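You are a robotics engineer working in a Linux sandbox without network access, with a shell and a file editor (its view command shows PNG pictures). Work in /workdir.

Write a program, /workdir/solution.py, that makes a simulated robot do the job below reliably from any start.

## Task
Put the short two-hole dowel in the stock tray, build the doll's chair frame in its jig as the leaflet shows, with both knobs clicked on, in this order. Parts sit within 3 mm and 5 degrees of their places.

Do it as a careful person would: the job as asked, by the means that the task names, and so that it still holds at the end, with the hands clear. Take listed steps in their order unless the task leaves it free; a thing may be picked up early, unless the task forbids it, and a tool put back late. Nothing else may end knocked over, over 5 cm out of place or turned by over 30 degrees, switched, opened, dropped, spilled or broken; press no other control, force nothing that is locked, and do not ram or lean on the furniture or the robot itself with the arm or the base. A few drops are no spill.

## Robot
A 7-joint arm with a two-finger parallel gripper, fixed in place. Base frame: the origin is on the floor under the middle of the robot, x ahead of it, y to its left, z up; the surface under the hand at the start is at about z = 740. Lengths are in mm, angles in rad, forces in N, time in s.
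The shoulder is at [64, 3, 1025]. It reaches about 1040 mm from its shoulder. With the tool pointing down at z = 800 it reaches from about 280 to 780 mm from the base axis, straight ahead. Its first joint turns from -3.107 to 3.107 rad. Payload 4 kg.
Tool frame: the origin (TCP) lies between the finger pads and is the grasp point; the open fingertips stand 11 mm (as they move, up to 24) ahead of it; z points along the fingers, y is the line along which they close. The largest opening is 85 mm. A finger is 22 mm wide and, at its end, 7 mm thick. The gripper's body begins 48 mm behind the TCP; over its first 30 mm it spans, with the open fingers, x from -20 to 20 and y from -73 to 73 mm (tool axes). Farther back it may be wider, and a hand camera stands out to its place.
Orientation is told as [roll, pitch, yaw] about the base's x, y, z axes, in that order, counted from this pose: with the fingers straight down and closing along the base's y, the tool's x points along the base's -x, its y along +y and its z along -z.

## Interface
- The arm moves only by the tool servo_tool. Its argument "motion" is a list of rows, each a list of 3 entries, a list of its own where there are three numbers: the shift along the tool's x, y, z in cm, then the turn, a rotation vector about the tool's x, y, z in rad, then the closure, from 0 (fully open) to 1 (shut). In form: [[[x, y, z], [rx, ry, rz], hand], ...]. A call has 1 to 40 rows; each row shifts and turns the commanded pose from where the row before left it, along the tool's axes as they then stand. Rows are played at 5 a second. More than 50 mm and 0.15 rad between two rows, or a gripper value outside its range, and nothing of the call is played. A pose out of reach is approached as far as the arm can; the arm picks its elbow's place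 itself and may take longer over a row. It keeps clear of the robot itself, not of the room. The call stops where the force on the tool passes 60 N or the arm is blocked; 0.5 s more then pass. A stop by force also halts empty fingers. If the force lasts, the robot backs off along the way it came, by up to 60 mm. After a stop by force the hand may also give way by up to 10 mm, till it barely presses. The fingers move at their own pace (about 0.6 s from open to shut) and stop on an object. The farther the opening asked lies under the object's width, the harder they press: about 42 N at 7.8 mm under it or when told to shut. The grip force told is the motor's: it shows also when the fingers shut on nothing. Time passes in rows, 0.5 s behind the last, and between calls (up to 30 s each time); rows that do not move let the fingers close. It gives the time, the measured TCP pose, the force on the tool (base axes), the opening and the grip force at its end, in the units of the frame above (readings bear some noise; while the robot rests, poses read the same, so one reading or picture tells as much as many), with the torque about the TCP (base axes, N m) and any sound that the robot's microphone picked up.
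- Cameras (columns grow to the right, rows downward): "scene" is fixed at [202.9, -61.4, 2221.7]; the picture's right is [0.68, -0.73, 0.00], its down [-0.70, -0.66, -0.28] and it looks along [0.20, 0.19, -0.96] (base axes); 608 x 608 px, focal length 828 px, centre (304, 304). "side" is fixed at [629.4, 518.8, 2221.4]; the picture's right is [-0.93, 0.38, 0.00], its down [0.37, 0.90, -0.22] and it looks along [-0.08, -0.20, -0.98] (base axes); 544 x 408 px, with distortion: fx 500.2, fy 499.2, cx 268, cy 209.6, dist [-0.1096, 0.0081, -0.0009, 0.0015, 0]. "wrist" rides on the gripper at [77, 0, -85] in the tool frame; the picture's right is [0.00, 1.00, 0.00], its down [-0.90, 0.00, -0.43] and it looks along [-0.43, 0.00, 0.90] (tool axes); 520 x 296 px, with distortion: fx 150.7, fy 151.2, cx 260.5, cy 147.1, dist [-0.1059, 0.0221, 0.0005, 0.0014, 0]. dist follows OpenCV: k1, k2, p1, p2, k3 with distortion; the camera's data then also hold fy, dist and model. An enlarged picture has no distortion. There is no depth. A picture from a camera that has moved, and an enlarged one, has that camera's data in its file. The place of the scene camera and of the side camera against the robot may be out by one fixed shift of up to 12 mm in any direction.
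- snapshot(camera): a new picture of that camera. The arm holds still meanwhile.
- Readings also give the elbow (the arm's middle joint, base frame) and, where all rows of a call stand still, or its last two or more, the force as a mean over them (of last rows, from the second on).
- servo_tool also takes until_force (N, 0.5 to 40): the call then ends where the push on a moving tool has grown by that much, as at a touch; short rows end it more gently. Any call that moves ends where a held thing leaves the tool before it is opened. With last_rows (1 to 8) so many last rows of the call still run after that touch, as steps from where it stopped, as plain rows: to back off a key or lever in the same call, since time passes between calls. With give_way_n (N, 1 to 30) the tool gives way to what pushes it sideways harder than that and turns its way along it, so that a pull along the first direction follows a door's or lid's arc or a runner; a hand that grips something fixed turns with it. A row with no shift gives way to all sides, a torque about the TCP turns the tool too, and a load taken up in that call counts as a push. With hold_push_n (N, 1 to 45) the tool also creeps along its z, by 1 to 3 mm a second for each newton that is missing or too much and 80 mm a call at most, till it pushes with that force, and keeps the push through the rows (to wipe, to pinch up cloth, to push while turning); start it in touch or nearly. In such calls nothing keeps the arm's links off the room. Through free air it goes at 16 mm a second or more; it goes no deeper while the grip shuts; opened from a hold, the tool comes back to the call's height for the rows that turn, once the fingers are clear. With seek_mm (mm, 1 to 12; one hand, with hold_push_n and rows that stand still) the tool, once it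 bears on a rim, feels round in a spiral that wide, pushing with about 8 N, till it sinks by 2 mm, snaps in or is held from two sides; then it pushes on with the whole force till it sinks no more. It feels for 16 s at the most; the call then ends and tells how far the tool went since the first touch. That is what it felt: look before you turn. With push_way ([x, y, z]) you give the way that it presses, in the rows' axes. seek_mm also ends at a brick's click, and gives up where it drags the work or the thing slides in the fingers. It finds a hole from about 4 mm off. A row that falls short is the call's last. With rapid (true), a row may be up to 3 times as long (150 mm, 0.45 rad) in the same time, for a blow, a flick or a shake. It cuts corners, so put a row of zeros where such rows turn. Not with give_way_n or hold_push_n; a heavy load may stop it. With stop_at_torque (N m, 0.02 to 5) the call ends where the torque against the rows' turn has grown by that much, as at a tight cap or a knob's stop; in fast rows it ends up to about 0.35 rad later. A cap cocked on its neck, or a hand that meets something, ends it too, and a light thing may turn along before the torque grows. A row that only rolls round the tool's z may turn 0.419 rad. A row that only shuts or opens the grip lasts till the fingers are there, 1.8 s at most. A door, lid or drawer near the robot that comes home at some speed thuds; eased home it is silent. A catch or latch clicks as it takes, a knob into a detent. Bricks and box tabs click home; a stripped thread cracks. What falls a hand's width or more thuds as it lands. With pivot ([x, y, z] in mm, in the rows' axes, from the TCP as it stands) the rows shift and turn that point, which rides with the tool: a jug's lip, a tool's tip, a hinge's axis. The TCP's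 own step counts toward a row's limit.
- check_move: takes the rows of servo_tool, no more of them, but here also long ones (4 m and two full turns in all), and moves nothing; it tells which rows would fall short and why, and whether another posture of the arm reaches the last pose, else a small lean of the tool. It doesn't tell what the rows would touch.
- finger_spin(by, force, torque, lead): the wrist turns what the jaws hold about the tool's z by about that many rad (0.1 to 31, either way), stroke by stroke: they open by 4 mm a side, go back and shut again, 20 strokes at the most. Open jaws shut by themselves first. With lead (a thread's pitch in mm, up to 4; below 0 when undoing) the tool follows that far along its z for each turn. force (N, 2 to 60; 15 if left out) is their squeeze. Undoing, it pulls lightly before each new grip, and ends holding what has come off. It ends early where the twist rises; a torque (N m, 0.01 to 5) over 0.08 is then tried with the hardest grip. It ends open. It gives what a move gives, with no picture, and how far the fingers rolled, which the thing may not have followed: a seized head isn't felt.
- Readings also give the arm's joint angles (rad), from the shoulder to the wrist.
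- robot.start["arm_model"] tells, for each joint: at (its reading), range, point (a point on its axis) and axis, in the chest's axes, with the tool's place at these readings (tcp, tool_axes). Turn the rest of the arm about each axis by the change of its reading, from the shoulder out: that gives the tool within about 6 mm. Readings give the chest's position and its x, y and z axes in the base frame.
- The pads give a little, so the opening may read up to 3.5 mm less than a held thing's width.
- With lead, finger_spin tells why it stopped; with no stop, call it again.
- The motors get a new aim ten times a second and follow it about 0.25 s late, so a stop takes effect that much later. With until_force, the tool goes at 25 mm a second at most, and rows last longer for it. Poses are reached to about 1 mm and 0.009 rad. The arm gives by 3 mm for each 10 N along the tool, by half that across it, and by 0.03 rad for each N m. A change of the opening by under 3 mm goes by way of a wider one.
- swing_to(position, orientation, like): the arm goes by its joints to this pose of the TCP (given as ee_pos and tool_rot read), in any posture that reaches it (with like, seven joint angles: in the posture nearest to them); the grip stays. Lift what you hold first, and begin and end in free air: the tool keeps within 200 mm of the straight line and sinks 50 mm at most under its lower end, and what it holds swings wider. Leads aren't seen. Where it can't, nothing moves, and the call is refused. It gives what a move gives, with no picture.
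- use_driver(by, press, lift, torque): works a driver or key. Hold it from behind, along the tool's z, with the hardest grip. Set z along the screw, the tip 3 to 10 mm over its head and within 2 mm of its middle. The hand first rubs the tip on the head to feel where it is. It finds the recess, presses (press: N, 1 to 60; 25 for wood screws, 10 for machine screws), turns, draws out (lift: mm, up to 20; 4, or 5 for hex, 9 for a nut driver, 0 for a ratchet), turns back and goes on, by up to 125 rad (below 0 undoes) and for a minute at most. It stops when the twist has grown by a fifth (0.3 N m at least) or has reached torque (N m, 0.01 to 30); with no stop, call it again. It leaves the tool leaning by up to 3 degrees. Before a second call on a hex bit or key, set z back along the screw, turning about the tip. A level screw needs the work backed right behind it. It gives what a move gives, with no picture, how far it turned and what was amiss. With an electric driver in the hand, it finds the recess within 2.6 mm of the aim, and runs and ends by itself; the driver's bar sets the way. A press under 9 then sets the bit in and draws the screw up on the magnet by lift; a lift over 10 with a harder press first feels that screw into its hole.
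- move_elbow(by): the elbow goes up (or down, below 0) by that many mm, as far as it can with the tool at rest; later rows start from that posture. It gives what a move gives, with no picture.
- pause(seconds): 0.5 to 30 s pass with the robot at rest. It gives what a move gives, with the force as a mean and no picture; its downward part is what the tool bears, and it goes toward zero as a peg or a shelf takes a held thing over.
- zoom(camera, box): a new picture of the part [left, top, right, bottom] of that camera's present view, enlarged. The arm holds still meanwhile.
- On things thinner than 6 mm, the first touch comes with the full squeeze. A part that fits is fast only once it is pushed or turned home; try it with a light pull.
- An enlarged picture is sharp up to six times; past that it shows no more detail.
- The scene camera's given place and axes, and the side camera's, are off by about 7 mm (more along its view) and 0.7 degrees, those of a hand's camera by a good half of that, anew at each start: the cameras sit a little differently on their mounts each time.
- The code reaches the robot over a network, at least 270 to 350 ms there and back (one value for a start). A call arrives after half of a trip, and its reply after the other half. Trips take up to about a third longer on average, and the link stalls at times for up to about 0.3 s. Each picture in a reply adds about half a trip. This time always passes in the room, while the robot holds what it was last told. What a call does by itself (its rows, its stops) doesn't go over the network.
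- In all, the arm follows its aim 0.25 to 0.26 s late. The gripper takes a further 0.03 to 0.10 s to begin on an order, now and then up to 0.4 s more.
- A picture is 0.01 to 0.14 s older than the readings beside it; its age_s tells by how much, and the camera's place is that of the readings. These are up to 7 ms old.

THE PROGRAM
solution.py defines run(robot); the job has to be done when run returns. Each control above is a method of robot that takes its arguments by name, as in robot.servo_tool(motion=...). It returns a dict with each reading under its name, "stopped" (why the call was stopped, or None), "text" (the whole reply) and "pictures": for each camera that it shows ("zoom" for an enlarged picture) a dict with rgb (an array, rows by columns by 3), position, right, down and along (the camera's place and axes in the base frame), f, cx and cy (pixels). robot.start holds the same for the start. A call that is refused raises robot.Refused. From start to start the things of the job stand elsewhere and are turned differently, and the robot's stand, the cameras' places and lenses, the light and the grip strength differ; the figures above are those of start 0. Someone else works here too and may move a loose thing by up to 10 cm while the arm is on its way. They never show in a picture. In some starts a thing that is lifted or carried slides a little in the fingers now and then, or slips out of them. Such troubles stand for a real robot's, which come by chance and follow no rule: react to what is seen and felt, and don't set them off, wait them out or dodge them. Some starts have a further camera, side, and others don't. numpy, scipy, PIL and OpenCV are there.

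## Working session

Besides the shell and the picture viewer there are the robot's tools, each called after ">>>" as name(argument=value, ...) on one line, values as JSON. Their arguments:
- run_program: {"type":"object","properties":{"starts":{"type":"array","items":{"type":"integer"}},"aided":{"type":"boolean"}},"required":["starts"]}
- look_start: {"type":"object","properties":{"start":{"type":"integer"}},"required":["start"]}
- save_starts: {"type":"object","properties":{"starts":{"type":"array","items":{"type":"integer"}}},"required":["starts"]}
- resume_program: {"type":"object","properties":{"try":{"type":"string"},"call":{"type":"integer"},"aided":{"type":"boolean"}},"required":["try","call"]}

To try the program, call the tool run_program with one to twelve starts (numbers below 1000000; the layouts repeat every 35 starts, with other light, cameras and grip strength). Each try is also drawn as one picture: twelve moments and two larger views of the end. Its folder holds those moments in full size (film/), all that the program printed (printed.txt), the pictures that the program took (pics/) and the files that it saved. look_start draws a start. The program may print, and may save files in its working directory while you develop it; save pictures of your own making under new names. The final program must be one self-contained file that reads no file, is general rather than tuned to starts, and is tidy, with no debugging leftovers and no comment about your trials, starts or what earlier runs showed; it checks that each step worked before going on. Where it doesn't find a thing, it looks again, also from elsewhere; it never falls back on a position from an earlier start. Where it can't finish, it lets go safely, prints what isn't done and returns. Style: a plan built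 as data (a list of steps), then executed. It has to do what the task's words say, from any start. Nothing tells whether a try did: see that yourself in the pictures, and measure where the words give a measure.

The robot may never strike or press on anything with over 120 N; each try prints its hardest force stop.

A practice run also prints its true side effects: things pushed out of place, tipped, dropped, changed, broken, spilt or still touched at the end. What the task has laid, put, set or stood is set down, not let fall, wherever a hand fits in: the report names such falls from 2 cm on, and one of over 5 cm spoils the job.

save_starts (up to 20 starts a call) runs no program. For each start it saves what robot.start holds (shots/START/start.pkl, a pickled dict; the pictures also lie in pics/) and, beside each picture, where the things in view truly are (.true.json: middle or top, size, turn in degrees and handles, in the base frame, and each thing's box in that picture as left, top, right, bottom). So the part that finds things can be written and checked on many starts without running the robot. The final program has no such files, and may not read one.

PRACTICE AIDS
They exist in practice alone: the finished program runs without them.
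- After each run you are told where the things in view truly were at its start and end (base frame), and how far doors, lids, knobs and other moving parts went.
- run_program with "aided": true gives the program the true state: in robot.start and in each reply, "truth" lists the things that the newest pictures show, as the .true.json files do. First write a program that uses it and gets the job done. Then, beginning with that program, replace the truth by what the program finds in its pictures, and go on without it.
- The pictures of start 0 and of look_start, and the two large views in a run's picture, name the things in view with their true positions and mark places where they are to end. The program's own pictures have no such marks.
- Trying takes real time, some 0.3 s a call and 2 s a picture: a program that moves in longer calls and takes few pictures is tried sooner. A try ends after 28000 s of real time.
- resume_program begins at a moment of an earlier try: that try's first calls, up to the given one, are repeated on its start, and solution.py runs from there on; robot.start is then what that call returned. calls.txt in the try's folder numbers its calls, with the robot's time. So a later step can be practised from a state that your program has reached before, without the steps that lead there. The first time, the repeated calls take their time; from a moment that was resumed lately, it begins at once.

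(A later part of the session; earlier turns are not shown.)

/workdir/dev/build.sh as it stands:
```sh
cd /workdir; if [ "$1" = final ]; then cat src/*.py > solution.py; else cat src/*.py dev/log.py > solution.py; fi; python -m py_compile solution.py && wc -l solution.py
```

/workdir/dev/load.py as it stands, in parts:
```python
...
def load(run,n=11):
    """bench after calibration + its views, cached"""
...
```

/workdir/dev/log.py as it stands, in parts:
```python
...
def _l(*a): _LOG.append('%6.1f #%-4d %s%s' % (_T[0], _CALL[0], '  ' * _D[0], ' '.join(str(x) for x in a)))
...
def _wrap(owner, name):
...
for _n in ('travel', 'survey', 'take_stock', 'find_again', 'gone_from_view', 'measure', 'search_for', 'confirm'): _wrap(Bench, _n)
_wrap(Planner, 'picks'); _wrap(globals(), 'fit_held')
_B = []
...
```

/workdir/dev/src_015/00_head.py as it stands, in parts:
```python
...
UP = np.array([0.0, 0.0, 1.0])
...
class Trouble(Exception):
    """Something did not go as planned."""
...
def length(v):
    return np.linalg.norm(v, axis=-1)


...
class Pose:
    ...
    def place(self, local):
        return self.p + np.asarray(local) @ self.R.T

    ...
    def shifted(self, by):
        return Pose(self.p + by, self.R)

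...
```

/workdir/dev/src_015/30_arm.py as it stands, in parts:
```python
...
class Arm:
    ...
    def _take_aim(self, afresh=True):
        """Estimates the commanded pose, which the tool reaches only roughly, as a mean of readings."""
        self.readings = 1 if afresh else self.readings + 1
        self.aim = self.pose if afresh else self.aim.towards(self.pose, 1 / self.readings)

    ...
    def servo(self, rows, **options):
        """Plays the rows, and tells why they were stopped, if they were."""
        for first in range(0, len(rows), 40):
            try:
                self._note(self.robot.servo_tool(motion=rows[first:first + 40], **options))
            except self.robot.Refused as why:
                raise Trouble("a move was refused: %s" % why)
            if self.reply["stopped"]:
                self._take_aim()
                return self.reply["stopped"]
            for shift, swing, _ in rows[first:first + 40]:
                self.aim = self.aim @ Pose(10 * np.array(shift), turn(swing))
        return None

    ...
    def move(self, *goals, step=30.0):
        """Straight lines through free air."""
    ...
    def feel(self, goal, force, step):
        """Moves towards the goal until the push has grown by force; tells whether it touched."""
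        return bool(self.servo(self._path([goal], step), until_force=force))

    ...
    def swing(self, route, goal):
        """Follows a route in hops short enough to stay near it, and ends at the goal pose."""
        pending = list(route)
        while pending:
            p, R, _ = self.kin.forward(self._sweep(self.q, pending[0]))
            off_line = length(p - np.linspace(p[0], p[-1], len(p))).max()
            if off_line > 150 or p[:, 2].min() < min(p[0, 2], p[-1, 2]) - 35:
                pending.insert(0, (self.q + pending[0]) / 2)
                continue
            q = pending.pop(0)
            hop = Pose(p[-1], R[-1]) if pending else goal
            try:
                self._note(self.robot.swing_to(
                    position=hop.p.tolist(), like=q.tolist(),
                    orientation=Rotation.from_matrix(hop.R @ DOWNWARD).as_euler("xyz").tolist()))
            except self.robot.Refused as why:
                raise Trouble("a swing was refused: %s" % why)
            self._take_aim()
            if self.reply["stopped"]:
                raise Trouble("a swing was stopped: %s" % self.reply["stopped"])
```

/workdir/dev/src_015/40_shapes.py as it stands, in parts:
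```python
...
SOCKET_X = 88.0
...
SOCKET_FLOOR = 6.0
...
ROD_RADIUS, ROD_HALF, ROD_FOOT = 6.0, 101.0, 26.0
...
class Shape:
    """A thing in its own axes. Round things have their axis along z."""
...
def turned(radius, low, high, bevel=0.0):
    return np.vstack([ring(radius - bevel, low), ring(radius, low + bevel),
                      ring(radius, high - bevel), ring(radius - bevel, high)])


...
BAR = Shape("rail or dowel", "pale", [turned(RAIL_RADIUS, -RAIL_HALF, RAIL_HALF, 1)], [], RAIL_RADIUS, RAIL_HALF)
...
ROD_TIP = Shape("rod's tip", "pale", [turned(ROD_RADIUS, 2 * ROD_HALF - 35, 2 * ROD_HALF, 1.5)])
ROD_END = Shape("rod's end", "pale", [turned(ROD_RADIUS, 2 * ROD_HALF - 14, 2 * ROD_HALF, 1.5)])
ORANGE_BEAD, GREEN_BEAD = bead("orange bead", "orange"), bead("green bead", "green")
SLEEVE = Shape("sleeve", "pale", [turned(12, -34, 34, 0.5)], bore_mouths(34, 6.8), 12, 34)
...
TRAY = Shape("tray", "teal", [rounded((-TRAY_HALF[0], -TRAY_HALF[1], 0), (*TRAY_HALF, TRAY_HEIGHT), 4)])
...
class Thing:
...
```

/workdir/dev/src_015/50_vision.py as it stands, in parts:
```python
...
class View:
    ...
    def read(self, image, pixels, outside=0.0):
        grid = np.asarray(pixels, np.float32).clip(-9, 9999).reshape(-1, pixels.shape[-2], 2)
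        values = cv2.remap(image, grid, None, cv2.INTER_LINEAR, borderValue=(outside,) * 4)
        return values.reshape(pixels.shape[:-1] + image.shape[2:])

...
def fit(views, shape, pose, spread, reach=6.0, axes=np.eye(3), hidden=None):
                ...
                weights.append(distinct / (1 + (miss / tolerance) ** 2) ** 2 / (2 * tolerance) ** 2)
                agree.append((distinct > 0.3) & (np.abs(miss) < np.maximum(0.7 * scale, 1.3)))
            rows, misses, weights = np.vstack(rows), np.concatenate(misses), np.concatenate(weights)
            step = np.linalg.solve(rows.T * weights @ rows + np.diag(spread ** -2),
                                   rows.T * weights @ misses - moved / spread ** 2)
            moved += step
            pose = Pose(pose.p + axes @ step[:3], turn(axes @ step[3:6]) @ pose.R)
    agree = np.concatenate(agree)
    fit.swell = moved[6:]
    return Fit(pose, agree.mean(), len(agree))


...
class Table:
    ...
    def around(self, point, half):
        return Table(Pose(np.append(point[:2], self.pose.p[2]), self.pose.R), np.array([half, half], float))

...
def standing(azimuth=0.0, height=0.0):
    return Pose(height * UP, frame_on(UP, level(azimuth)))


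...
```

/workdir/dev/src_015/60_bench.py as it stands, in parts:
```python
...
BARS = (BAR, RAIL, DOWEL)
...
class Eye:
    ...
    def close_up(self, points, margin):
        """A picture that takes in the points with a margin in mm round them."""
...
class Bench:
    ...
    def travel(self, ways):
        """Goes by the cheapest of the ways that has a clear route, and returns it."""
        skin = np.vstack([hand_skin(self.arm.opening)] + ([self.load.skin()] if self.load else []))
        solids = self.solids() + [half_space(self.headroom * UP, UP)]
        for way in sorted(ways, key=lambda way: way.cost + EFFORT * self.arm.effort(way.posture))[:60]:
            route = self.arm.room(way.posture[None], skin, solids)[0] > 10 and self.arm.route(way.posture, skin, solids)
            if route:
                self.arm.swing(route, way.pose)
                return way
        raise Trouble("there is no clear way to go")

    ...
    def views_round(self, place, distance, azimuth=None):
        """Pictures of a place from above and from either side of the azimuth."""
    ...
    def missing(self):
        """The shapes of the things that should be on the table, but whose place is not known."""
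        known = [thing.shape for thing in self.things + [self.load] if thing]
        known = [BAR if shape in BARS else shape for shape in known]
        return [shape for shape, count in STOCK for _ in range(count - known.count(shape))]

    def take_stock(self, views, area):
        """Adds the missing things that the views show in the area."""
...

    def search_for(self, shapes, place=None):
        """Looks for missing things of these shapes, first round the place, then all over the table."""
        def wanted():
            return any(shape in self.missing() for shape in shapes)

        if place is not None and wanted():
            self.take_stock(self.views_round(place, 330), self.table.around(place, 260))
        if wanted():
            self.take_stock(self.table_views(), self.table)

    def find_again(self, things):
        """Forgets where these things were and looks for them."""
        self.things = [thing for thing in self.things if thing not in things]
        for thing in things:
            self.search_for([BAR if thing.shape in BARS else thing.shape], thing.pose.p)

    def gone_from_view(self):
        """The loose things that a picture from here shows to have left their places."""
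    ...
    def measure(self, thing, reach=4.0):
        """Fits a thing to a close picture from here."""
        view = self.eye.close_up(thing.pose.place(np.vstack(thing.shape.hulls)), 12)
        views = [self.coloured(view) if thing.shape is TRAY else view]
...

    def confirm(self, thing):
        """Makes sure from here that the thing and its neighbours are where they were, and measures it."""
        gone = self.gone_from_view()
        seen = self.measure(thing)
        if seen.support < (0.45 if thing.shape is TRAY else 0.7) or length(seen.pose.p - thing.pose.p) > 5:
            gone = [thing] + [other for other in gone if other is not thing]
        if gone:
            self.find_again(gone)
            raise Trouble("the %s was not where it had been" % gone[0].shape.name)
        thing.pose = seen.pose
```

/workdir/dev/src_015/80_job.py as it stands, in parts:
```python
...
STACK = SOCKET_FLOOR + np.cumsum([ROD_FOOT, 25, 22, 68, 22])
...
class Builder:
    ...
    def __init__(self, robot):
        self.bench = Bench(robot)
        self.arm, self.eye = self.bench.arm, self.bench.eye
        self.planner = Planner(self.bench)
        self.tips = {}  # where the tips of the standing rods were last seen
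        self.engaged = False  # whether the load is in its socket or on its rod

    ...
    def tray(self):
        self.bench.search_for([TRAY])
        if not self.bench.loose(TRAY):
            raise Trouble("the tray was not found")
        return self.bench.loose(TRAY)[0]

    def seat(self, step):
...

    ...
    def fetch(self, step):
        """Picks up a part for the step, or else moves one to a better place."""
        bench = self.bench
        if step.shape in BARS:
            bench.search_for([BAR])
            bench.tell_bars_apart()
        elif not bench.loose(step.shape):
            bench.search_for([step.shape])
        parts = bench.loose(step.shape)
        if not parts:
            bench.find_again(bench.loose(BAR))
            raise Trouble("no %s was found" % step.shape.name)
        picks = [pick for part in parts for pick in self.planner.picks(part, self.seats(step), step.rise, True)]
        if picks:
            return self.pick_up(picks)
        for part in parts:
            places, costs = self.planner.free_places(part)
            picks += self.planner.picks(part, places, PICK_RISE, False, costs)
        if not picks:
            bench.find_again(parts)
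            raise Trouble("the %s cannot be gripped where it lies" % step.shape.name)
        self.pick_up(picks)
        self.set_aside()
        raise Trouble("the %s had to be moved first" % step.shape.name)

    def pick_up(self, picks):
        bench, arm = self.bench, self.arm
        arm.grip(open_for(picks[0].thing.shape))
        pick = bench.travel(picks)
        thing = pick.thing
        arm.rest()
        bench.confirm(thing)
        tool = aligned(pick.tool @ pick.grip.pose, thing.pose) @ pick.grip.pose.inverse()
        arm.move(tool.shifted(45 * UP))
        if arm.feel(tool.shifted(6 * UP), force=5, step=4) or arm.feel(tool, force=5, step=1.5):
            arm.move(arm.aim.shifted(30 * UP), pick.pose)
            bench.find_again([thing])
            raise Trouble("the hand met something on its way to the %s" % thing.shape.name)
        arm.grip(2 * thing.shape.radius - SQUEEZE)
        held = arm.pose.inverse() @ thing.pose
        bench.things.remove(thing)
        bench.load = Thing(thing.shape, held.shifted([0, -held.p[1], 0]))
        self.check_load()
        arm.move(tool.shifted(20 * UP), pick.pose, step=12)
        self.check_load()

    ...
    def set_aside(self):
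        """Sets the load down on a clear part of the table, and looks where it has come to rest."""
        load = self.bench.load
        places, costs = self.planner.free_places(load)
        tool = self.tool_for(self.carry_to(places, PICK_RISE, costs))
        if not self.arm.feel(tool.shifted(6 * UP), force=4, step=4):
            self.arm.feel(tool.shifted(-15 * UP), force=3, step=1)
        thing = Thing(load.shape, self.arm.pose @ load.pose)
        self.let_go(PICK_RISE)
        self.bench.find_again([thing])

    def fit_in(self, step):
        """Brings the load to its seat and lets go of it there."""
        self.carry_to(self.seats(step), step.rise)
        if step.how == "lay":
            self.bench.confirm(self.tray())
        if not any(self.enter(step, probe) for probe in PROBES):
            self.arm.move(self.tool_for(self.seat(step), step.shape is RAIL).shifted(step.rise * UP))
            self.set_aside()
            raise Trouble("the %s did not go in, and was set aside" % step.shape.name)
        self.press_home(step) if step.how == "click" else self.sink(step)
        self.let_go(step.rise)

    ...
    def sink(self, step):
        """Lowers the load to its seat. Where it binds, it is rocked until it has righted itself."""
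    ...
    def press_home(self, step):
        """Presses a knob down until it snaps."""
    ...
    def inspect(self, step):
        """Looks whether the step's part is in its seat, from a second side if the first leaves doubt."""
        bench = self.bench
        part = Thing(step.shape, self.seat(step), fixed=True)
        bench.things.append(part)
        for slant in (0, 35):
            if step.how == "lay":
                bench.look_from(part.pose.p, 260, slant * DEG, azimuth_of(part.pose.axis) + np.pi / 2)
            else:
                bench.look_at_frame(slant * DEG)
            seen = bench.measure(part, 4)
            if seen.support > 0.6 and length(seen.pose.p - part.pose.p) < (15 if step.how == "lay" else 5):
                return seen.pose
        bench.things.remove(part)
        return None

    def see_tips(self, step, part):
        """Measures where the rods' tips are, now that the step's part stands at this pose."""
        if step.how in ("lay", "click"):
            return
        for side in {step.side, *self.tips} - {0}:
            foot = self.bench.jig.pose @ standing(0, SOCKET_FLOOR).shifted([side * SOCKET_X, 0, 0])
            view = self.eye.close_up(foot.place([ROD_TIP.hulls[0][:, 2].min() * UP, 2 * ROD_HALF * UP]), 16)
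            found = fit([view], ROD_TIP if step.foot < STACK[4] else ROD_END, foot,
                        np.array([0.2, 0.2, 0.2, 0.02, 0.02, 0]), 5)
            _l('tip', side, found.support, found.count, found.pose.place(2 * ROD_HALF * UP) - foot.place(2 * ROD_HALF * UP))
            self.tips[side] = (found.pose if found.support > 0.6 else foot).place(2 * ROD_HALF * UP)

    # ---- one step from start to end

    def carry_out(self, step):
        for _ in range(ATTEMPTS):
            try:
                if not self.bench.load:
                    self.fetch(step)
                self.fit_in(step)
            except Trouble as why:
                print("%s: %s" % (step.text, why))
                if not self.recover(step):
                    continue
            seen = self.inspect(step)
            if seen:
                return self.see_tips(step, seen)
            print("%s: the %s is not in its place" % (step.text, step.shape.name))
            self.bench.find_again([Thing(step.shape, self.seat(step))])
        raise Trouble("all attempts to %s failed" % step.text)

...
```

View /tmp/a.png

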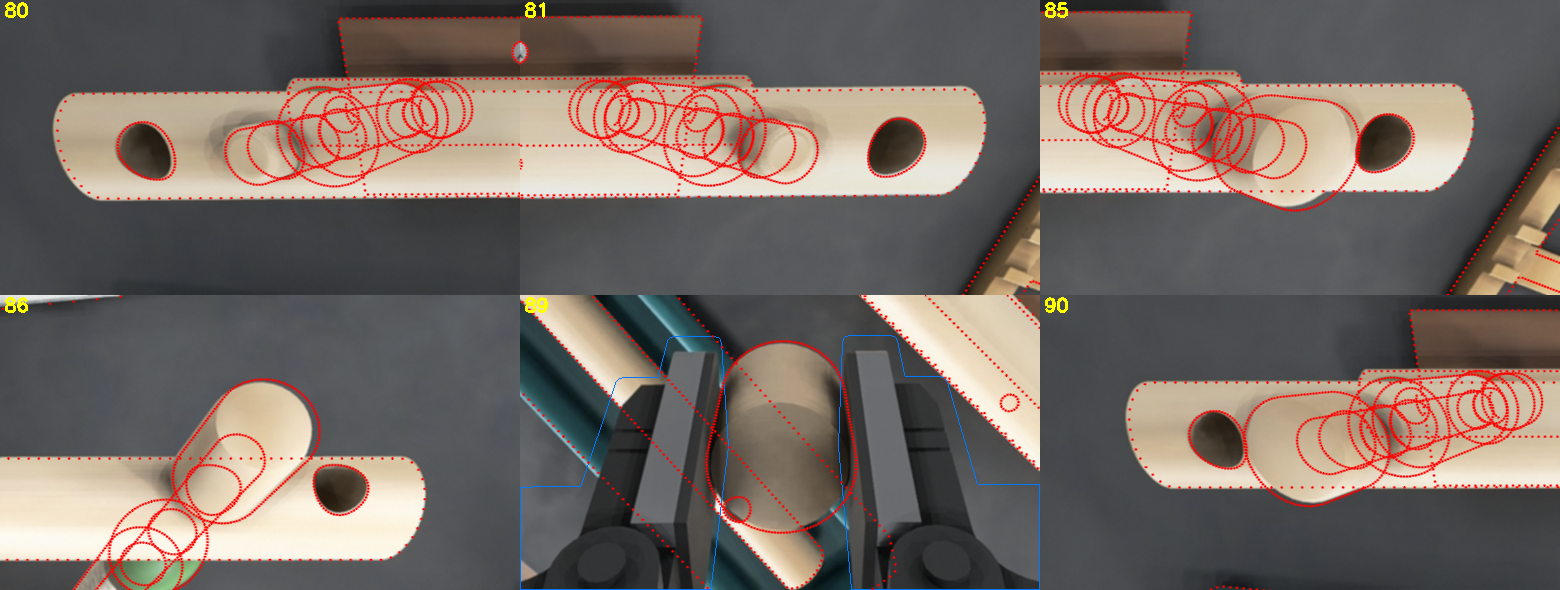

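```bash
cd /workdir && python - <<'EOF'
import re
def sub(f,a,b,n=1):
    s=open(f).read(); assert s.count(a)>=1,(f,a); open(f,'w').write(s.replace(a,b) if n==0 else s.replace(a,b,n))
A,V,B,J,S='src/30_arm.py','src/50_vision.py','src/60_bench.py','src/80_job.py','src/40_shapes.py'
sub(V,"    fit.swell = moved[6:]\n","")
sub(A,'''        """Follows a route in hops short enough to stay near it, and ends at the goal pose."""''','''        """Follows a route to the goal pose in hops short enough to stay near it; False if one is refused."""''')
sub(A,'''            except self.robot.Refused as why:
                raise Trouble("a swing was refused: %s" % why)
            self._take_aim()
            if self.reply["stopped"]:
                raise Trouble("a swing was stopped: %s" % self.reply["stopped"])
''','''            except self.robot.Refused:
                return False
            self._take_aim()
            if self.reply["stopped"]:
                raise Trouble("a swing was stopped: %s" % self.reply["stopped"])
        return True
''')
sub(B,'''            if route:
                self.arm.swing(route, way.pose)
                return way''','''            if route and self.arm.swing(route, way.pose):
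                return way''')
sub(B,'''        if place is not None and wanted():
            self.take_stock(self.views_round(place, 330), self.table.around(place, 260))''','''        if place is not None and wanted():
            area = self.table.around(place, 260)
            self.take_stock(self.views_round(area.pose.p, 330), area)''')
sub(B,'''    def confirm(self, thing):
        """Makes sure from here that the thing and its neighbours are where they were, and measures it."""
        gone = self.gone_from_view()
        seen = self.measure(thing)
        if seen.support < (0.45 if thing.shape is TRAY else 0.7) or length(seen.pose.p - thing.pose.p) > 5:
            gone = [thing] + [other for other in gone if other is not thing]
        if gone:
            self.find_again(gone)
            raise Trouble("the %s was not where it had been" % gone[0].shape.name)
        thing.pose = seen.pose
''','''    def still_there(self, thing, least_support):
        """Tells whether a close picture shows the thing where it was, and measures it anew if so."""
        seen = self.measure(thing)
        there = seen.support > least_support and length(seen.pose.p - thing.pose.p) < 5
        thing.pose = seen.pose if there else thing.pose
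        return there

    def confirm(self, thing):
        """Makes sure from here that the thing and its neighbours are where they were."""
        gone = self.gone_from_view()
        if not self.still_there(thing, 0.5 if thing.shape is TRAY else 0.8):
            gone = [thing] + [other for other in gone if other is not thing]
        if gone:
            self.find_again(gone)
            raise Trouble("the %s was not where it had been" % gone[0].shape.name)
''')
sub(S,'''ROD_END = Shape("rod's end", "pale", [turned(ROD_RADIUS, 2 * ROD_HALF - 14, 2 * ROD_HALF, 1.5)])\n''','')
sub(J,'''        if arm.feel(tool.shifted(6 * UP), force=5, step=4) or arm.feel(tool, force=5, step=1.5):
            arm.move(arm.aim.shifted(30 * UP), pick.pose)
            bench.find_again([thing])
            raise Trouble("the hand met something on its way to the %s" % thing.shape.name)
''','''        touched = arm.feel(tool.shifted(6 * UP), force=5, step=4) or arm.feel(tool, force=5, step=1.5)
        if touched or not bench.still_there(replace(thing), 0.5):
            arm.move(arm.aim.shifted(30 * UP), pick.pose)
            bench.find_again([thing] + [other for other in bench.gone_from_view() if other is not thing])
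            raise Trouble("the %s did not come between the fingers" % thing.shape.name)
''')
sub(J,'''        bench.things.remove(thing)
        bench.load = Thing''','''        bench.things.remove(thing)
        self.taken_from = thing.pose.p
        bench.load = Thing''')
sub(J,'''        self.engaged = False  # whether''','''        self.taken_from = None  # where the load was picked up
        self.engaged = False  # whether''')
sub(J,'''            self.bench.find_again([thing])
        return False
''','''            self.bench.search_for([load.shape], (thing.pose.p + self.taken_from) / 2)
        return False
''')
sub(B,'''    def search_for(self, shapes, place=None):
        """Looks for missing things of these shapes, first round the place, then all over the table."""
        def wanted():
            return any(shape in self.missing() for shape in shapes)

        if place is not None and wanted():''','''    def search_for(self, shape, place=None):
        """Looks for missing things of this shape, first round the place, then all over the table."""
        shape = BAR if shape in BARS else shape
        if place is not None and shape in self.missing():''')
sub(B,"        if wanted():\n","        if shape in self.missing():\n")
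sub(B,"self.search_for([BAR if thing.shape in BARS else thing.shape], thing.pose.p)","self.search_for(thing.shape, thing.pose.p)")
sub(J,"search_for([TRAY])","search_for(TRAY)"); sub(J,"search_for([BAR])","search_for(BAR)"); sub(J,"search_for([step.shape])","search_for(step.shape)"); sub(J,"search_for([load.shape],","search_for(load.shape,")
sub(J,'''            self.bench.find_again([Thing(step.shape, self.seat(step))])''','''            self.bench.search_for(step.shape, (self.seat(step).p + self.taken_from) / 2)''')
sub(J,'''        self.press_home(step) if step.how == "click" else self.sink(step)
''','''        if step.how == "click":
            self.press_home(step)
        else:
            self.sink(step)
''')
sub(J,"for slant in (0, 35):","for slant in (40, 25) if step.how == \"click\" else (0, 35):")
sub(J,"if seen.support > 0.6 and length","if seen.support > 0.55 and length")
s=open(J).read(); a=s.index('    def see_tips'); b=s.index('    # ---- one step from')
s=s[:a]+'''    def see_tips(self, step, part):
        """Measures where the rods' tips are, now that the step's part stands at this pose."""
        if step.how in ("lay", "click"):
            return
        jig = self.bench.jig.pose
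        for side in {step.side, *self.tips} - {0}:
            if step.foot == STACK[-1]:  # the upper rail leaves too little of them to see, but holds them
                self.tips[side] = part.p + side * SOCKET_X * part.axis * np.sign(part.axis @ jig.R[:, 0])
                continue
            foot = jig @ standing(0, SOCKET_FLOOR).shifted([side * SOCKET_X, 0, 0])
            view = self.eye.close_up(foot.place(ROD_TIP.hulls[0]), 10)
            found = fit([view], ROD_TIP, foot, np.array([0.2, 0.2, 0.2, 0.02, 0.02, 0]), 5)
            self.tips[side] = (found.pose if found.support > 0.6 else foot).place(2 * ROD_HALF * UP)

'''+s[b:]
open(J,'w').write(s)
sub('dev/log.py',"_wrap(Planner, 'picks');","""_fit = fit
def fit(views, shape, pose, *a, **k):
    r = _fit(views, shape, pose, *a, **k)
    if shape is ROD_TIP: _l('tip', 0, round(r.support, 2), r.count, r.pose.place(2 * ROD_HALF * UP) - pose.place(2 * ROD_HALF * UP))
    return r
_wrap(Planner, 'picks');""")
sub('dev/lg.sh',"'search_for  \\[tray\\]$'","'search_for  tray$'")
EOF
sh dev/build.sh
```

```text
1836 solution.py
```

>>> run_program(starts=[0,2,4,7,8,9,10,11,12,16,20,29], aided=true)

```text
start 0: the program ran to its end; ended at 649 s after 236 calls; force stops 0; side effects: none; picture: runs/016_start0/film.png
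truly, at the start (base frame, mm): short two-hole dowel middle [610.0, -92.0, 753.0], turned 136.0 degrees; stock tray inside top [266.0, 287.0, 745.0], turned -51.0 degrees; knobbed rod middle [786.0, 121.0, 758.0], turned 49.0 degrees; four-hole rail middle [751.0, 84.0, 765.0], turned -41.0 degrees; frame bead middle [256.0, 552.0, 751.0], turned 80.0 degrees; frame bead middle [224.0, 465.0, 751.0], turned 151.0 degrees; corded sleeve middle [545.0, 516.0, 774.0], turned 150.0 degrees; knobbed rod middle [820.0, 159.0, 758.0], turned 49.0 degrees; four-hole rail middle [898.0, 217.0, 753.0], turned -51.0 degrees; frame bead middle [400.0, 432.0, 751.0], turned -21.0 degrees; frame bead middle [371.0, 389.0, 751.0], turned -126.0 degrees; corded sleeve middle [305.0, 511.0, 774.0], turned -90.0 degrees; end knob middle [335.0, 453.0, 752.0], turned -171.0 degrees; end knob middle [349.0, 655.0, 752.0], turned 67.0 degrees
truly, at the end (base frame, mm): short two-hole dowel middle [610.0, -92.0, 753.0], turned 136.0 degrees; stock tray inside top [266.0, 287.0, 745.0], turned -51.0 degrees; knobbed rod middle [786.0, 121.0, 758.0], turned 49.0 degrees; four-hole rail middle [751.0, 84.0, 765.0], turned -41.0 degrees; frame bead middle [256.0, 552.0, 751.0], turned 80.0 degrees; frame bead middle [224.0, 465.0, 751.0], turned 151.0 degrees; corded sleeve middle [545.0, 516.0, 774.0], turned 150.0 degrees; knobbed rod middle [820.0, 159.0, 758.0], turned 49.0 degrees; four-hole rail middle [898.0, 217.0, 753.0], turned -51.0 degrees; frame bead middle [400.0, 432.0, 751.0], turned -21.0 degrees; frame bead middle [371.0, 389.0, 751.0], turned -126.0 degrees; corded sleeve middle [305.0, 511.0, 774.0], turned -90.0 degrees; end knob middle [335.0, 453.0, 752.0], turned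 -171.0 degrees; end knob middle [349.0, 655.0, 752.0], turned 67.0 degrees; long dowel rest middle [783.0, 120.0, 748.0], turned -41.0 degrees; stock tray middle [266.0, 287.0, 755.0], turned -51.0 degrees
put the two-hole dowel in the stock tray: the dowel did not come between the fingers
put the two-hole dowel in the stock tray: the dowel did not come between the fingers
put the two-hole dowel in the stock tray: the dowel did not come between the fingers
put the two-hole dowel in the stock tray: the dowel did not come between the fingers
put the two-hole dowel in the stock tray: the dowel did not come between the fingers
put the two-hole dowel in the stock tray: the dowel did not come between the fingers
put the two-hole dowel in the stock tray: the dowel did not come between the fingers
put the two-hole dowel in the stock tray: the dowel did not come between the fingers
put the two-hole dowel in the stock tray: the dowel did not come between the fingers
put the two-hole dowel in the stock tray: the dowel did not come between the fingers
Stopped: all attempts to put the two-hole dowel in the stock tray failed. Not done: put the two-hole dowel in the stock tray; stand the first rod in the jig; stand the second rod in the jig; thread the lower rail on by its inner holes; thread the first orange bead on; thread the second orange bead on; thread the first sleeve on; thread the second sleeve on; thread the first green bead on; thread the second green bead on; thread the upper rail on by its inner holes; click the first knob on; click the second knob on.
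t 648.1 calls 236 pics 81

start 2: the program ran to its end; ended at 651 s after 238 calls; force stops 0; side effects: none; picture: runs/016_start2/film.png
truly, at the start (base frame, mm): short two-hole dowel middle [622.0, -15.0, 753.0], turned 130.0 degrees; stock tray inside top [403.0, 262.0, 745.0], turned -45.0 degrees; knobbed rod middle [771.0, 60.0, 758.0], turned 45.0 degrees; four-hole rail middle [733.0, 26.0, 765.0], turned -45.0 degrees; frame bead middle [570.0, 528.0, 751.0], turned -38.0 degrees; frame bead middle [637.0, 456.0, 751.0], turned -116.0 degrees; corded sleeve middle [465.0, 404.0, 774.0], turned -102.0 degrees; knobbed rod middle [807.0, 96.0, 758.0], turned 45.0 degrees; four-hole rail middle [891.0, 173.0, 753.0], turned -38.0 degrees; frame bead middle [292.0, 511.0, 751.0], turned 129.0 degrees; frame bead middle [431.0, 565.0, 751.0], turned 43.0 degrees; corded sleeve middle [333.0, 592.0, 774.0], turned 80.0 degrees; end knob middle [279.0, 658.0, 752.0], turned -175.0 degrees; end knob middle [536.0, 278.0, 752.0], turned 8.0 degrees; stock tray middle [403.0, 262.0, 755.0], turned -45.0 degrees; long dowel rest middle [767.0, 60.0, 748.0], turned -45.0 degrees
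truly, at the end (base frame, mm): short two-hole dowel middle [622.0, -15.0, 753.0], turned 130.0 degrees; stock tray inside top [403.0, 262.0, 745.0], turned -45.0 degrees; knobbed rod middle [771.0, 60.0, 758.0], turned 45.0 degrees; four-hole rail middle [733.0, 26.0, 765.0], turned -45.0 degrees; frame bead middle [570.0, 528.0, 751.0], turned -38.0 degrees; frame bead middle [637.0, 456.0, 751.0], turned -116.0 degrees; corded sleeve middle [465.0, 404.0, 774.0], turned -102.0 degrees; knobbed rod middle [807.0, 96.0, 758.0], turned 45.0 degrees; four-hole rail middle [891.0, 173.0, 753.0], turned -38.0 degrees; frame bead middle [292.0, 511.0, 751.0], turned 129.0 degrees; frame bead middle [431.0, 565.0, 751.0], turned 43.0 degrees; corded sleeve middle [333.0, 592.0, 774.0], turned 80.0 degrees; end knob middle [279.0, 658.0, 752.0], turned -175.0 degrees; end knob middle [536.0, 278.0, 752.0], turned 8.0 degrees; long dowel rest middle [767.0, 60.0, 748.0], turned -45.0 degrees; stock tray middle [403.0, 262.0, 755.0], turned -45.0 degrees
put the two-hole dowel in the stock tray: the dowel did not come between the fingers
put the two-hole dowel in the stock tray: the dowel did not come between the fingers
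put the two-hole dowel in the stock tray: the dowel did not come between the fingers
put the two-hole dowel in the stock tray: the dowel did not come between the fingers
put the two-hole dowel in the stock tray: the dowel did not come between the fingers
put the two-hole dowel in the stock tray: the dowel did not come between the fingers
put the two-hole dowel in the stock tray: the dowel did not come between the fingers
put the two-hole dowel in the stock tray: the dowel did not come between the fingers
put the two-hole dowel in the stock tray: the dowel did not come between the fingers
put the two-hole dowel in the stock tray: the dowel did not come between the fingers
Stopped: all attempts to put the two-hole dowel in the stock tray failed. Not done: put the two-hole dowel in the stock tray; stand the first rod in the jig; stand the second rod in the jig; thread the lower rail on by its inner holes; thread the first orange bead on; thread the second orange bead on; thread the first sleeve on; thread the second sleeve on; thread the first green bead on; thread the second green bead on; thread the upper rail on by its inner holes; click the first knob on; click the second knob on.
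t 649.9 calls 238 pics 81

start 4: the program ran to its end; ended at 784 s after 237 calls; force stops 0; side effects: none; picture: runs/016_start4/film.png
truly, at the start (base frame, mm): short two-hole dowel middle [574.0, -21.0, 765.0], turned -34.0 degrees; stock tray inside top [309.0, 282.0, 745.0], turned -52.0 degrees; knobbed rod middle [636.0, 66.0, 758.0], turned 55.0 degrees; four-hole rail middle [605.0, 25.0, 765.0], turned -34.0 degrees; frame bead middle [381.0, 487.0, 751.0], turned 112.0 degrees; frame bead middle [400.0, 340.0, 751.0], turned -104.0 degrees; corded sleeve middle [134.0, 508.0, 774.0], turned -123.0 degrees; knobbed rod middle [665.0, 108.0, 758.0], turned 55.0 degrees; four-hole rail middle [698.0, 336.0, 753.0], turned -43.0 degrees; frame bead middle [497.0, 478.0, 751.0], turned 162.0 degrees; frame bead middle [414.0, 415.0, 751.0], turned 19.0 degrees; corded sleeve middle [349.0, 547.0, 774.0], turned 87.0 degrees; end knob middle [198.0, 476.0, 752.0], turned -40.0 degrees; end knob middle [310.0, 666.0, 752.0], turned 100.0 degrees; stock tray middle [309.0, 282.0, 755.0], turned -52.0 degrees
truly, at the end (base frame, mm): short two-hole dowel middle [574.0, -21.0, 765.0], turned -34.0 degrees; stock tray inside top [309.0, 282.0, 745.0], turned -52.0 degrees; knobbed rod middle [636.0, 66.0, 758.0], turned 55.0 degrees; four-hole rail middle [605.0, 25.0, 765.0], turned -34.0 degrees; frame bead middle [381.0, 487.0, 751.0], turned 112.0 degrees; frame bead middle [400.0, 340.0, 751.0], turned -104.0 degrees; corded sleeve middle [134.0, 508.0, 774.0], turned -123.0 degrees; knobbed rod middle [665.0, 108.0, 758.0], turned 55.0 degrees; four-hole rail middle [698.0, 336.0, 753.0], turned -43.0 degrees; frame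 bead middle [497.0, 478.0, 751.0], turned 162.0 degrees; frame bead middle [414.0, 415.0, 751.0], turned 19.0 degrees; corded sleeve middle [349.0, 547.0, 774.0], turned 87.0 degrees; end knob middle [198.0, 476.0, 752.0], turned -40.0 degrees; end knob middle [310.0, 666.0, 752.0], turned 100.0 degrees; long dowel rest middle [633.0, 65.0, 748.0], turned -34.0 degrees; stock tray middle [309.0, 282.0, 755.0], turned -52.0 degrees
put the two-hole dowel in the stock tray: the dowel did not come between the fingers
put the two-hole dowel in the stock tray: the dowel did not come between the fingers
put the two-hole dowel in the stock tray: the dowel did not come between the fingers
put the two-hole dowel in the stock tray: the dowel did not come between the fingers
put the two-hole dowel in the stock tray: the dowel did not come between the fingers
put the two-hole dowel in the stock tray: the dowel did not come between the fingers
put the two-hole dowel in the stock tray: the dowel did not come between the fingers
put the two-hole dowel in the stock tray: the dowel did not come between the fingers
put the two-hole dowel in the stock tray: the dowel did not come between the fingers
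put the two-hole dowel in the stock tray: the dowel did not come between the fingers
Stopped: all attempts to put the two-hole dowel in the stock tray failed. Not done: put the two-hole dowel in the stock tray; stand the first rod in the jig; stand the second rod in the jig; thread the lower rail on by its inner holes; thread the first orange bead on; thread the second orange bead on; thread the first sleeve on; thread the second sleeve on; thread the first green bead on; thread the second green bead on; thread the upper rail on by its inner holes; click the first knob on; click the second knob on.
t 783.3 calls 237 pics 81

start 7: the program ran to its end; ended at 762 s after 235 calls; force stops 0; side effects: none; picture: runs/016_start7/film.png
truly, at the start (base frame, mm): short two-hole dowel middle [559.0, 44.0, 765.0], turned -40.0 degrees; stock tray inside top [254.0, 378.0, 745.0], turned 137.0 degrees; knobbed rod middle [630.0, 124.0, 758.0], turned 50.0 degrees; four-hole rail middle [796.0, 286.0, 753.0], turned 127.0 degrees; frame bead middle [480.0, 692.0, 751.0], turned -135.0 degrees; frame bead middle [391.0, 571.0, 751.0], turned -64.0 degrees; corded sleeve middle [357.0, 396.0, 774.0], turned 93.0 degrees; knobbed rod middle [663.0, 163.0, 758.0], turned 50.0 degrees; four-hole rail middle [694.0, 204.0, 765.0], turned -40.0 degrees; frame bead middle [325.0, 626.0, 751.0], turned -99.0 degrees; frame bead middle [442.0, 650.0, 751.0], turned 56.0 degrees; corded sleeve middle [256.0, 552.0, 774.0], turned 65.0 degrees; end knob middle [429.0, 388.0, 752.0], turned -24.0 degrees; end knob middle [561.0, 503.0, 752.0], turned -146.0 degrees; long dowel rest middle [627.0, 124.0, 748.0], turned -40.0 degrees
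truly, at the end (base frame, mm): short two-hole dowel middle [559.0, 44.0, 765.0], turned -40.0 degrees; stock tray inside top [254.0, 378.0, 745.0], turned 137.0 degrees; knobbed rod middle [630.0, 124.0, 758.0], turned 50.0 degrees; four-hole rail middle [796.0, 286.0, 753.0], turned 127.0 degrees; frame bead middle [480.0, 692.0, 751.0], turned -135.0 degrees; frame bead middle [391.0, 571.0, 751.0], turned -64.0 degrees; corded sleeve middle [357.0, 396.0, 774.0], turned 93.0 degrees; knobbed rod middle [663.0, 163.0, 758.0], turned 50.0 degrees; four-hole rail middle [694.0, 204.0, 765.0], turned -40.0 degrees; frame bead middle [325.0, 626.0, 751.0], turned -99.0 degrees; frame bead middle [442.0, 650.0, 751.0], turned 56.0 degrees; corded sleeve middle [256.0, 552.0, 774.0], turned 65.0 degrees; end knob middle [429.0, 388.0, 752.0], turned -24.0 degrees; end knob middle [561.0, 503.0, 752.0], turned -146.0 degrees; long dowel rest middle [627.0, 124.0, 748.0], turned -40.0 degrees; stock tray middle [254.0, 378.0, 755.0], turned 137.0 degrees
put the two-hole dowel in the stock tray: the dowel did not come between the fingers
put the two-hole dowel in the stock tray: the dowel did not come between the fingers
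put the two-hole dowel in the stock tray: the dowel did not come between the fingers
put the two-hole dowel in the stock tray: the dowel did not come between the fingers
put the two-hole dowel in the stock tray: the dowel did not come between the fingers
put the two-hole dowel in the stock tray: the dowel did not come between the fingers
put the two-hole dowel in the stock tray: the dowel did not come between the fingers
put the two-hole dowel in the stock tray: the dowel did not come between the fingers
put the two-hole dowel in the stock tray: the dowel did not come between the fingers
put the two-hole dowel in the stock tray: the dowel did not come between the fingers
Stopped: all attempts to put the two-hole dowel in the stock tray failed. Not done: put the two-hole dowel in the stock tray; stand the first rod in the jig; stand the second rod in the jig; thread the lower rail on by its inner holes; thread the first orange bead on; thread the second orange bead on; thread the first sleeve on; thread the second sleeve on; thread the first green bead on; thread the second green bead on; thread the upper rail on by its inner holes; click the first knob on; click the second knob on.
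t 761.5 calls 235 pics 81

start 8: the program ran to its end; ended at 668 s after 236 calls; force stops 0; side effects: none; picture: runs/016_start8/film.png
truly, at the start (base frame, mm): short two-hole dowel middle [-9.0, -556.0, 753.0], turned -134.0 degrees; stock tray inside top [332.0, -262.0, 745.0], turned -135.0 degrees; knobbed rod middle [150.0, -672.0, 758.0], turned -56.0 degrees; four-hole rail middle [123.0, -628.0, 765.0], turned -145.0 degrees; frame bead middle [444.0, -335.0, 751.0], turned 30.0 degrees; frame bead middle [595.0, -278.0, 751.0], turned -114.0 degrees; corded sleeve middle [364.0, -336.0, 774.0], turned -36.0 degrees; knobbed rod middle [179.0, -713.0, 758.0], turned -56.0 degrees; four-hole rail middle [180.0, -829.0, 753.0], turned 11.0 degrees; frame bead middle [602.0, -354.0, 751.0], turned -115.0 degrees; frame bead middle [505.0, -458.0, 751.0], turned 64.0 degrees; corded sleeve middle [472.0, -75.0, 774.0], turned 124.0 degrees; end knob middle [533.0, -185.0, 752.0], turned -92.0 degrees; end knob middle [710.0, -219.0, 752.0], turned 55.0 degrees; stock tray middle [332.0, -262.0, 755.0], turned -135.0 degrees; long dowel rest middle [150.0, -668.0, 748.0], turned -145.0 degrees
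truly, at the end (base frame, mm): short two-hole dowel middle [-9.0, -556.0, 753.0], turned -134.0 degrees; stock tray inside top [332.0, -262.0, 745.0], turned -135.0 degrees; knobbed rod middle [150.0, -672.0, 758.0], turned -56.0 degrees; four-hole rail middle [123.0, -628.0, 765.0], turned -145.0 degrees; frame bead middle [444.0, -335.0, 751.0], turned 30.0 degrees; frame bead middle [595.0, -278.0, 751.0], turned -114.0 degrees; corded sleeve middle [364.0, -336.0, 774.0], turned -36.0 degrees; knobbed rod middle [179.0, -713.0, 758.0], turned -56.0 degrees; four-hole rail middle [180.0, -829.0, 753.0], turned 11.0 degrees; frame bead middle [602.0, -354.0, 751.0], turned -115.0 degrees; frame bead middle [505.0, -458.0, 751.0], turned 64.0 degrees; corded sleeve middle [472.0, -75.0, 774.0], turned 124.0 degrees; end knob middle [533.0, -185.0, 752.0], turned -92.0 degrees; end knob middle [710.0, -219.0, 752.0], turned 55.0 degrees; long dowel rest middle [150.0, -668.0, 748.0], turned -145.0 degrees; stock tray middle [332.0, -262.0, 755.0], turned -135.0 degrees
put the two-hole dowel in the stock tray: the dowel did not come between the fingers
put the two-hole dowel in the stock tray: the dowel did not come between the fingers
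put the two-hole dowel in the stock tray: the dowel did not come between the fingers
put the two-hole dowel in the stock tray: the dowel did not come between the fingers
put the two-hole dowel in the stock tray: the dowel did not come between the fingers
put the two-hole dowel in the stock tray: the dowel did not come between the fingers
put the two-hole dowel in the stock tray: the dowel did not come between the fingers
put the two-hole dowel in the stock tray: the dowel did not come between the fingers
put the two-hole dowel in the stock tray: the dowel did not come between the fingers
put the two-hole dowel in the stock tray: the dowel did not come between the fingers
Stopped: all attempts to put the two-hole dowel in the stock tray failed. Not done: put the two-hole dowel in the stock tray; stand the first rod in the jig; stand the second rod in the jig; thread the lower rail on by its inner holes; thread the first orange bead on; thread the second orange bead on; thread the first sleeve on; thread the second sleeve on; thread the first green bead on; thread the second green bead on; thread the upper rail on by its inner holes; click the first knob on; click the second knob on.
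t 667.2 calls 236 pics 81

start 9: the program ran to its end; ended at 654 s after 235 calls; force stops 0; side effects: none; picture: runs/016_start9/film.png
truly, at the start (base frame, mm): short two-hole dowel middle [554.0, -8.0, 753.0], turned -47.0 degrees; stock tray inside top [350.0, 320.0, 745.0], turned 129.0 degrees; knobbed rod middle [700.0, 131.0, 758.0], turned 45.0 degrees; four-hole rail middle [662.0, 96.0, 765.0], turned -45.0 degrees; frame bead middle [204.0, 452.0, 751.0], turned -52.0 degrees; frame bead middle [437.0, 629.0, 751.0], turned 126.0 degrees; corded sleeve middle [592.0, 394.0, 774.0], turned -120.0 degrees; knobbed rod middle [736.0, 167.0, 758.0], turned 45.0 degrees; four-hole rail middle [770.0, 205.0, 765.0], turned -45.0 degrees; frame bead middle [196.0, 635.0, 751.0], turned -146.0 degrees; frame bead middle [514.0, 605.0, 751.0], turned -167.0 degrees; corded sleeve middle [534.0, 469.0, 774.0], turned 153.0 degrees; end knob middle [259.0, 538.0, 752.0], turned -43.0 degrees; end knob middle [553.0, 571.0, 752.0], turned -44.0 degrees; stock tray middle [350.0, 320.0, 755.0], turned 129.0 degrees
truly, at the end (base frame, mm): short two-hole dowel middle [554.0, -8.0, 753.0], turned -47.0 degrees; stock tray inside top [350.0, 320.0, 745.0], turned 129.0 degrees; knobbed rod middle [700.0, 131.0, 758.0], turned 45.0 degrees; four-hole rail middle [662.0, 96.0, 765.0], turned -45.0 degrees; frame bead middle [204.0, 452.0, 751.0], turned -52.0 degrees; frame bead middle [437.0, 629.0, 751.0], turned 126.0 degrees; corded sleeve middle [592.0, 394.0, 774.0], turned -120.0 degrees; knobbed rod middle [736.0, 167.0, 758.0], turned 45.0 degrees; four-hole rail middle [770.0, 205.0, 765.0], turned -45.0 degrees; frame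 bead middle [196.0, 635.0, 751.0], turned -146.0 degrees; frame bead middle [514.0, 605.0, 751.0], turned -167.0 degrees; corded sleeve middle [534.0, 469.0, 774.0], turned 153.0 degrees; end knob middle [259.0, 538.0, 752.0], turned -43.0 degrees; end knob middle [553.0, 571.0, 752.0], turned -44.0 degrees; long dowel rest middle [696.0, 131.0, 748.0], turned -45.0 degrees; stock tray middle [350.0, 320.0, 755.0], turned 129.0 degrees
put the two-hole dowel in the stock tray: the dowel did not come between the fingers
put the two-hole dowel in the stock tray: the dowel did not come between the fingers
put the two-hole dowel in the stock tray: the dowel did not come between the fingers
put the two-hole dowel in the stock tray: the dowel did not come between the fingers
put the two-hole dowel in the stock tray: the dowel did not come between the fingers
put the two-hole dowel in the stock tray: the dowel did not come between the fingers
put the two-hole dowel in the stock tray: the dowel did not come between the fingers
put the two-hole dowel in the stock tray: the dowel did not come between the fingers
put the two-hole dowel in the stock tray: the dowel did not come between the fingers
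put the two-hole dowel in the stock tray: the dowel did not come between the fingers
Stopped: all attempts to put the two-hole dowel in the stock tray failed. Not done: put the two-hole dowel in the stock tray; stand the first rod in the jig; stand the second rod in the jig; thread the lower rail on by its inner holes; thread the first orange bead on; thread the second orange bead on; thread the first sleeve on; thread the second sleeve on; thread the first green bead on; thread the second green bead on; thread the upper rail on by its inner holes; click the first knob on; click the second knob on.
t 653.8 calls 235 pics 81

start 10: the program ran to its end; ended at 638 s after 236 calls; force stops 0; side effects: none; picture: runs/016_start10/film.png
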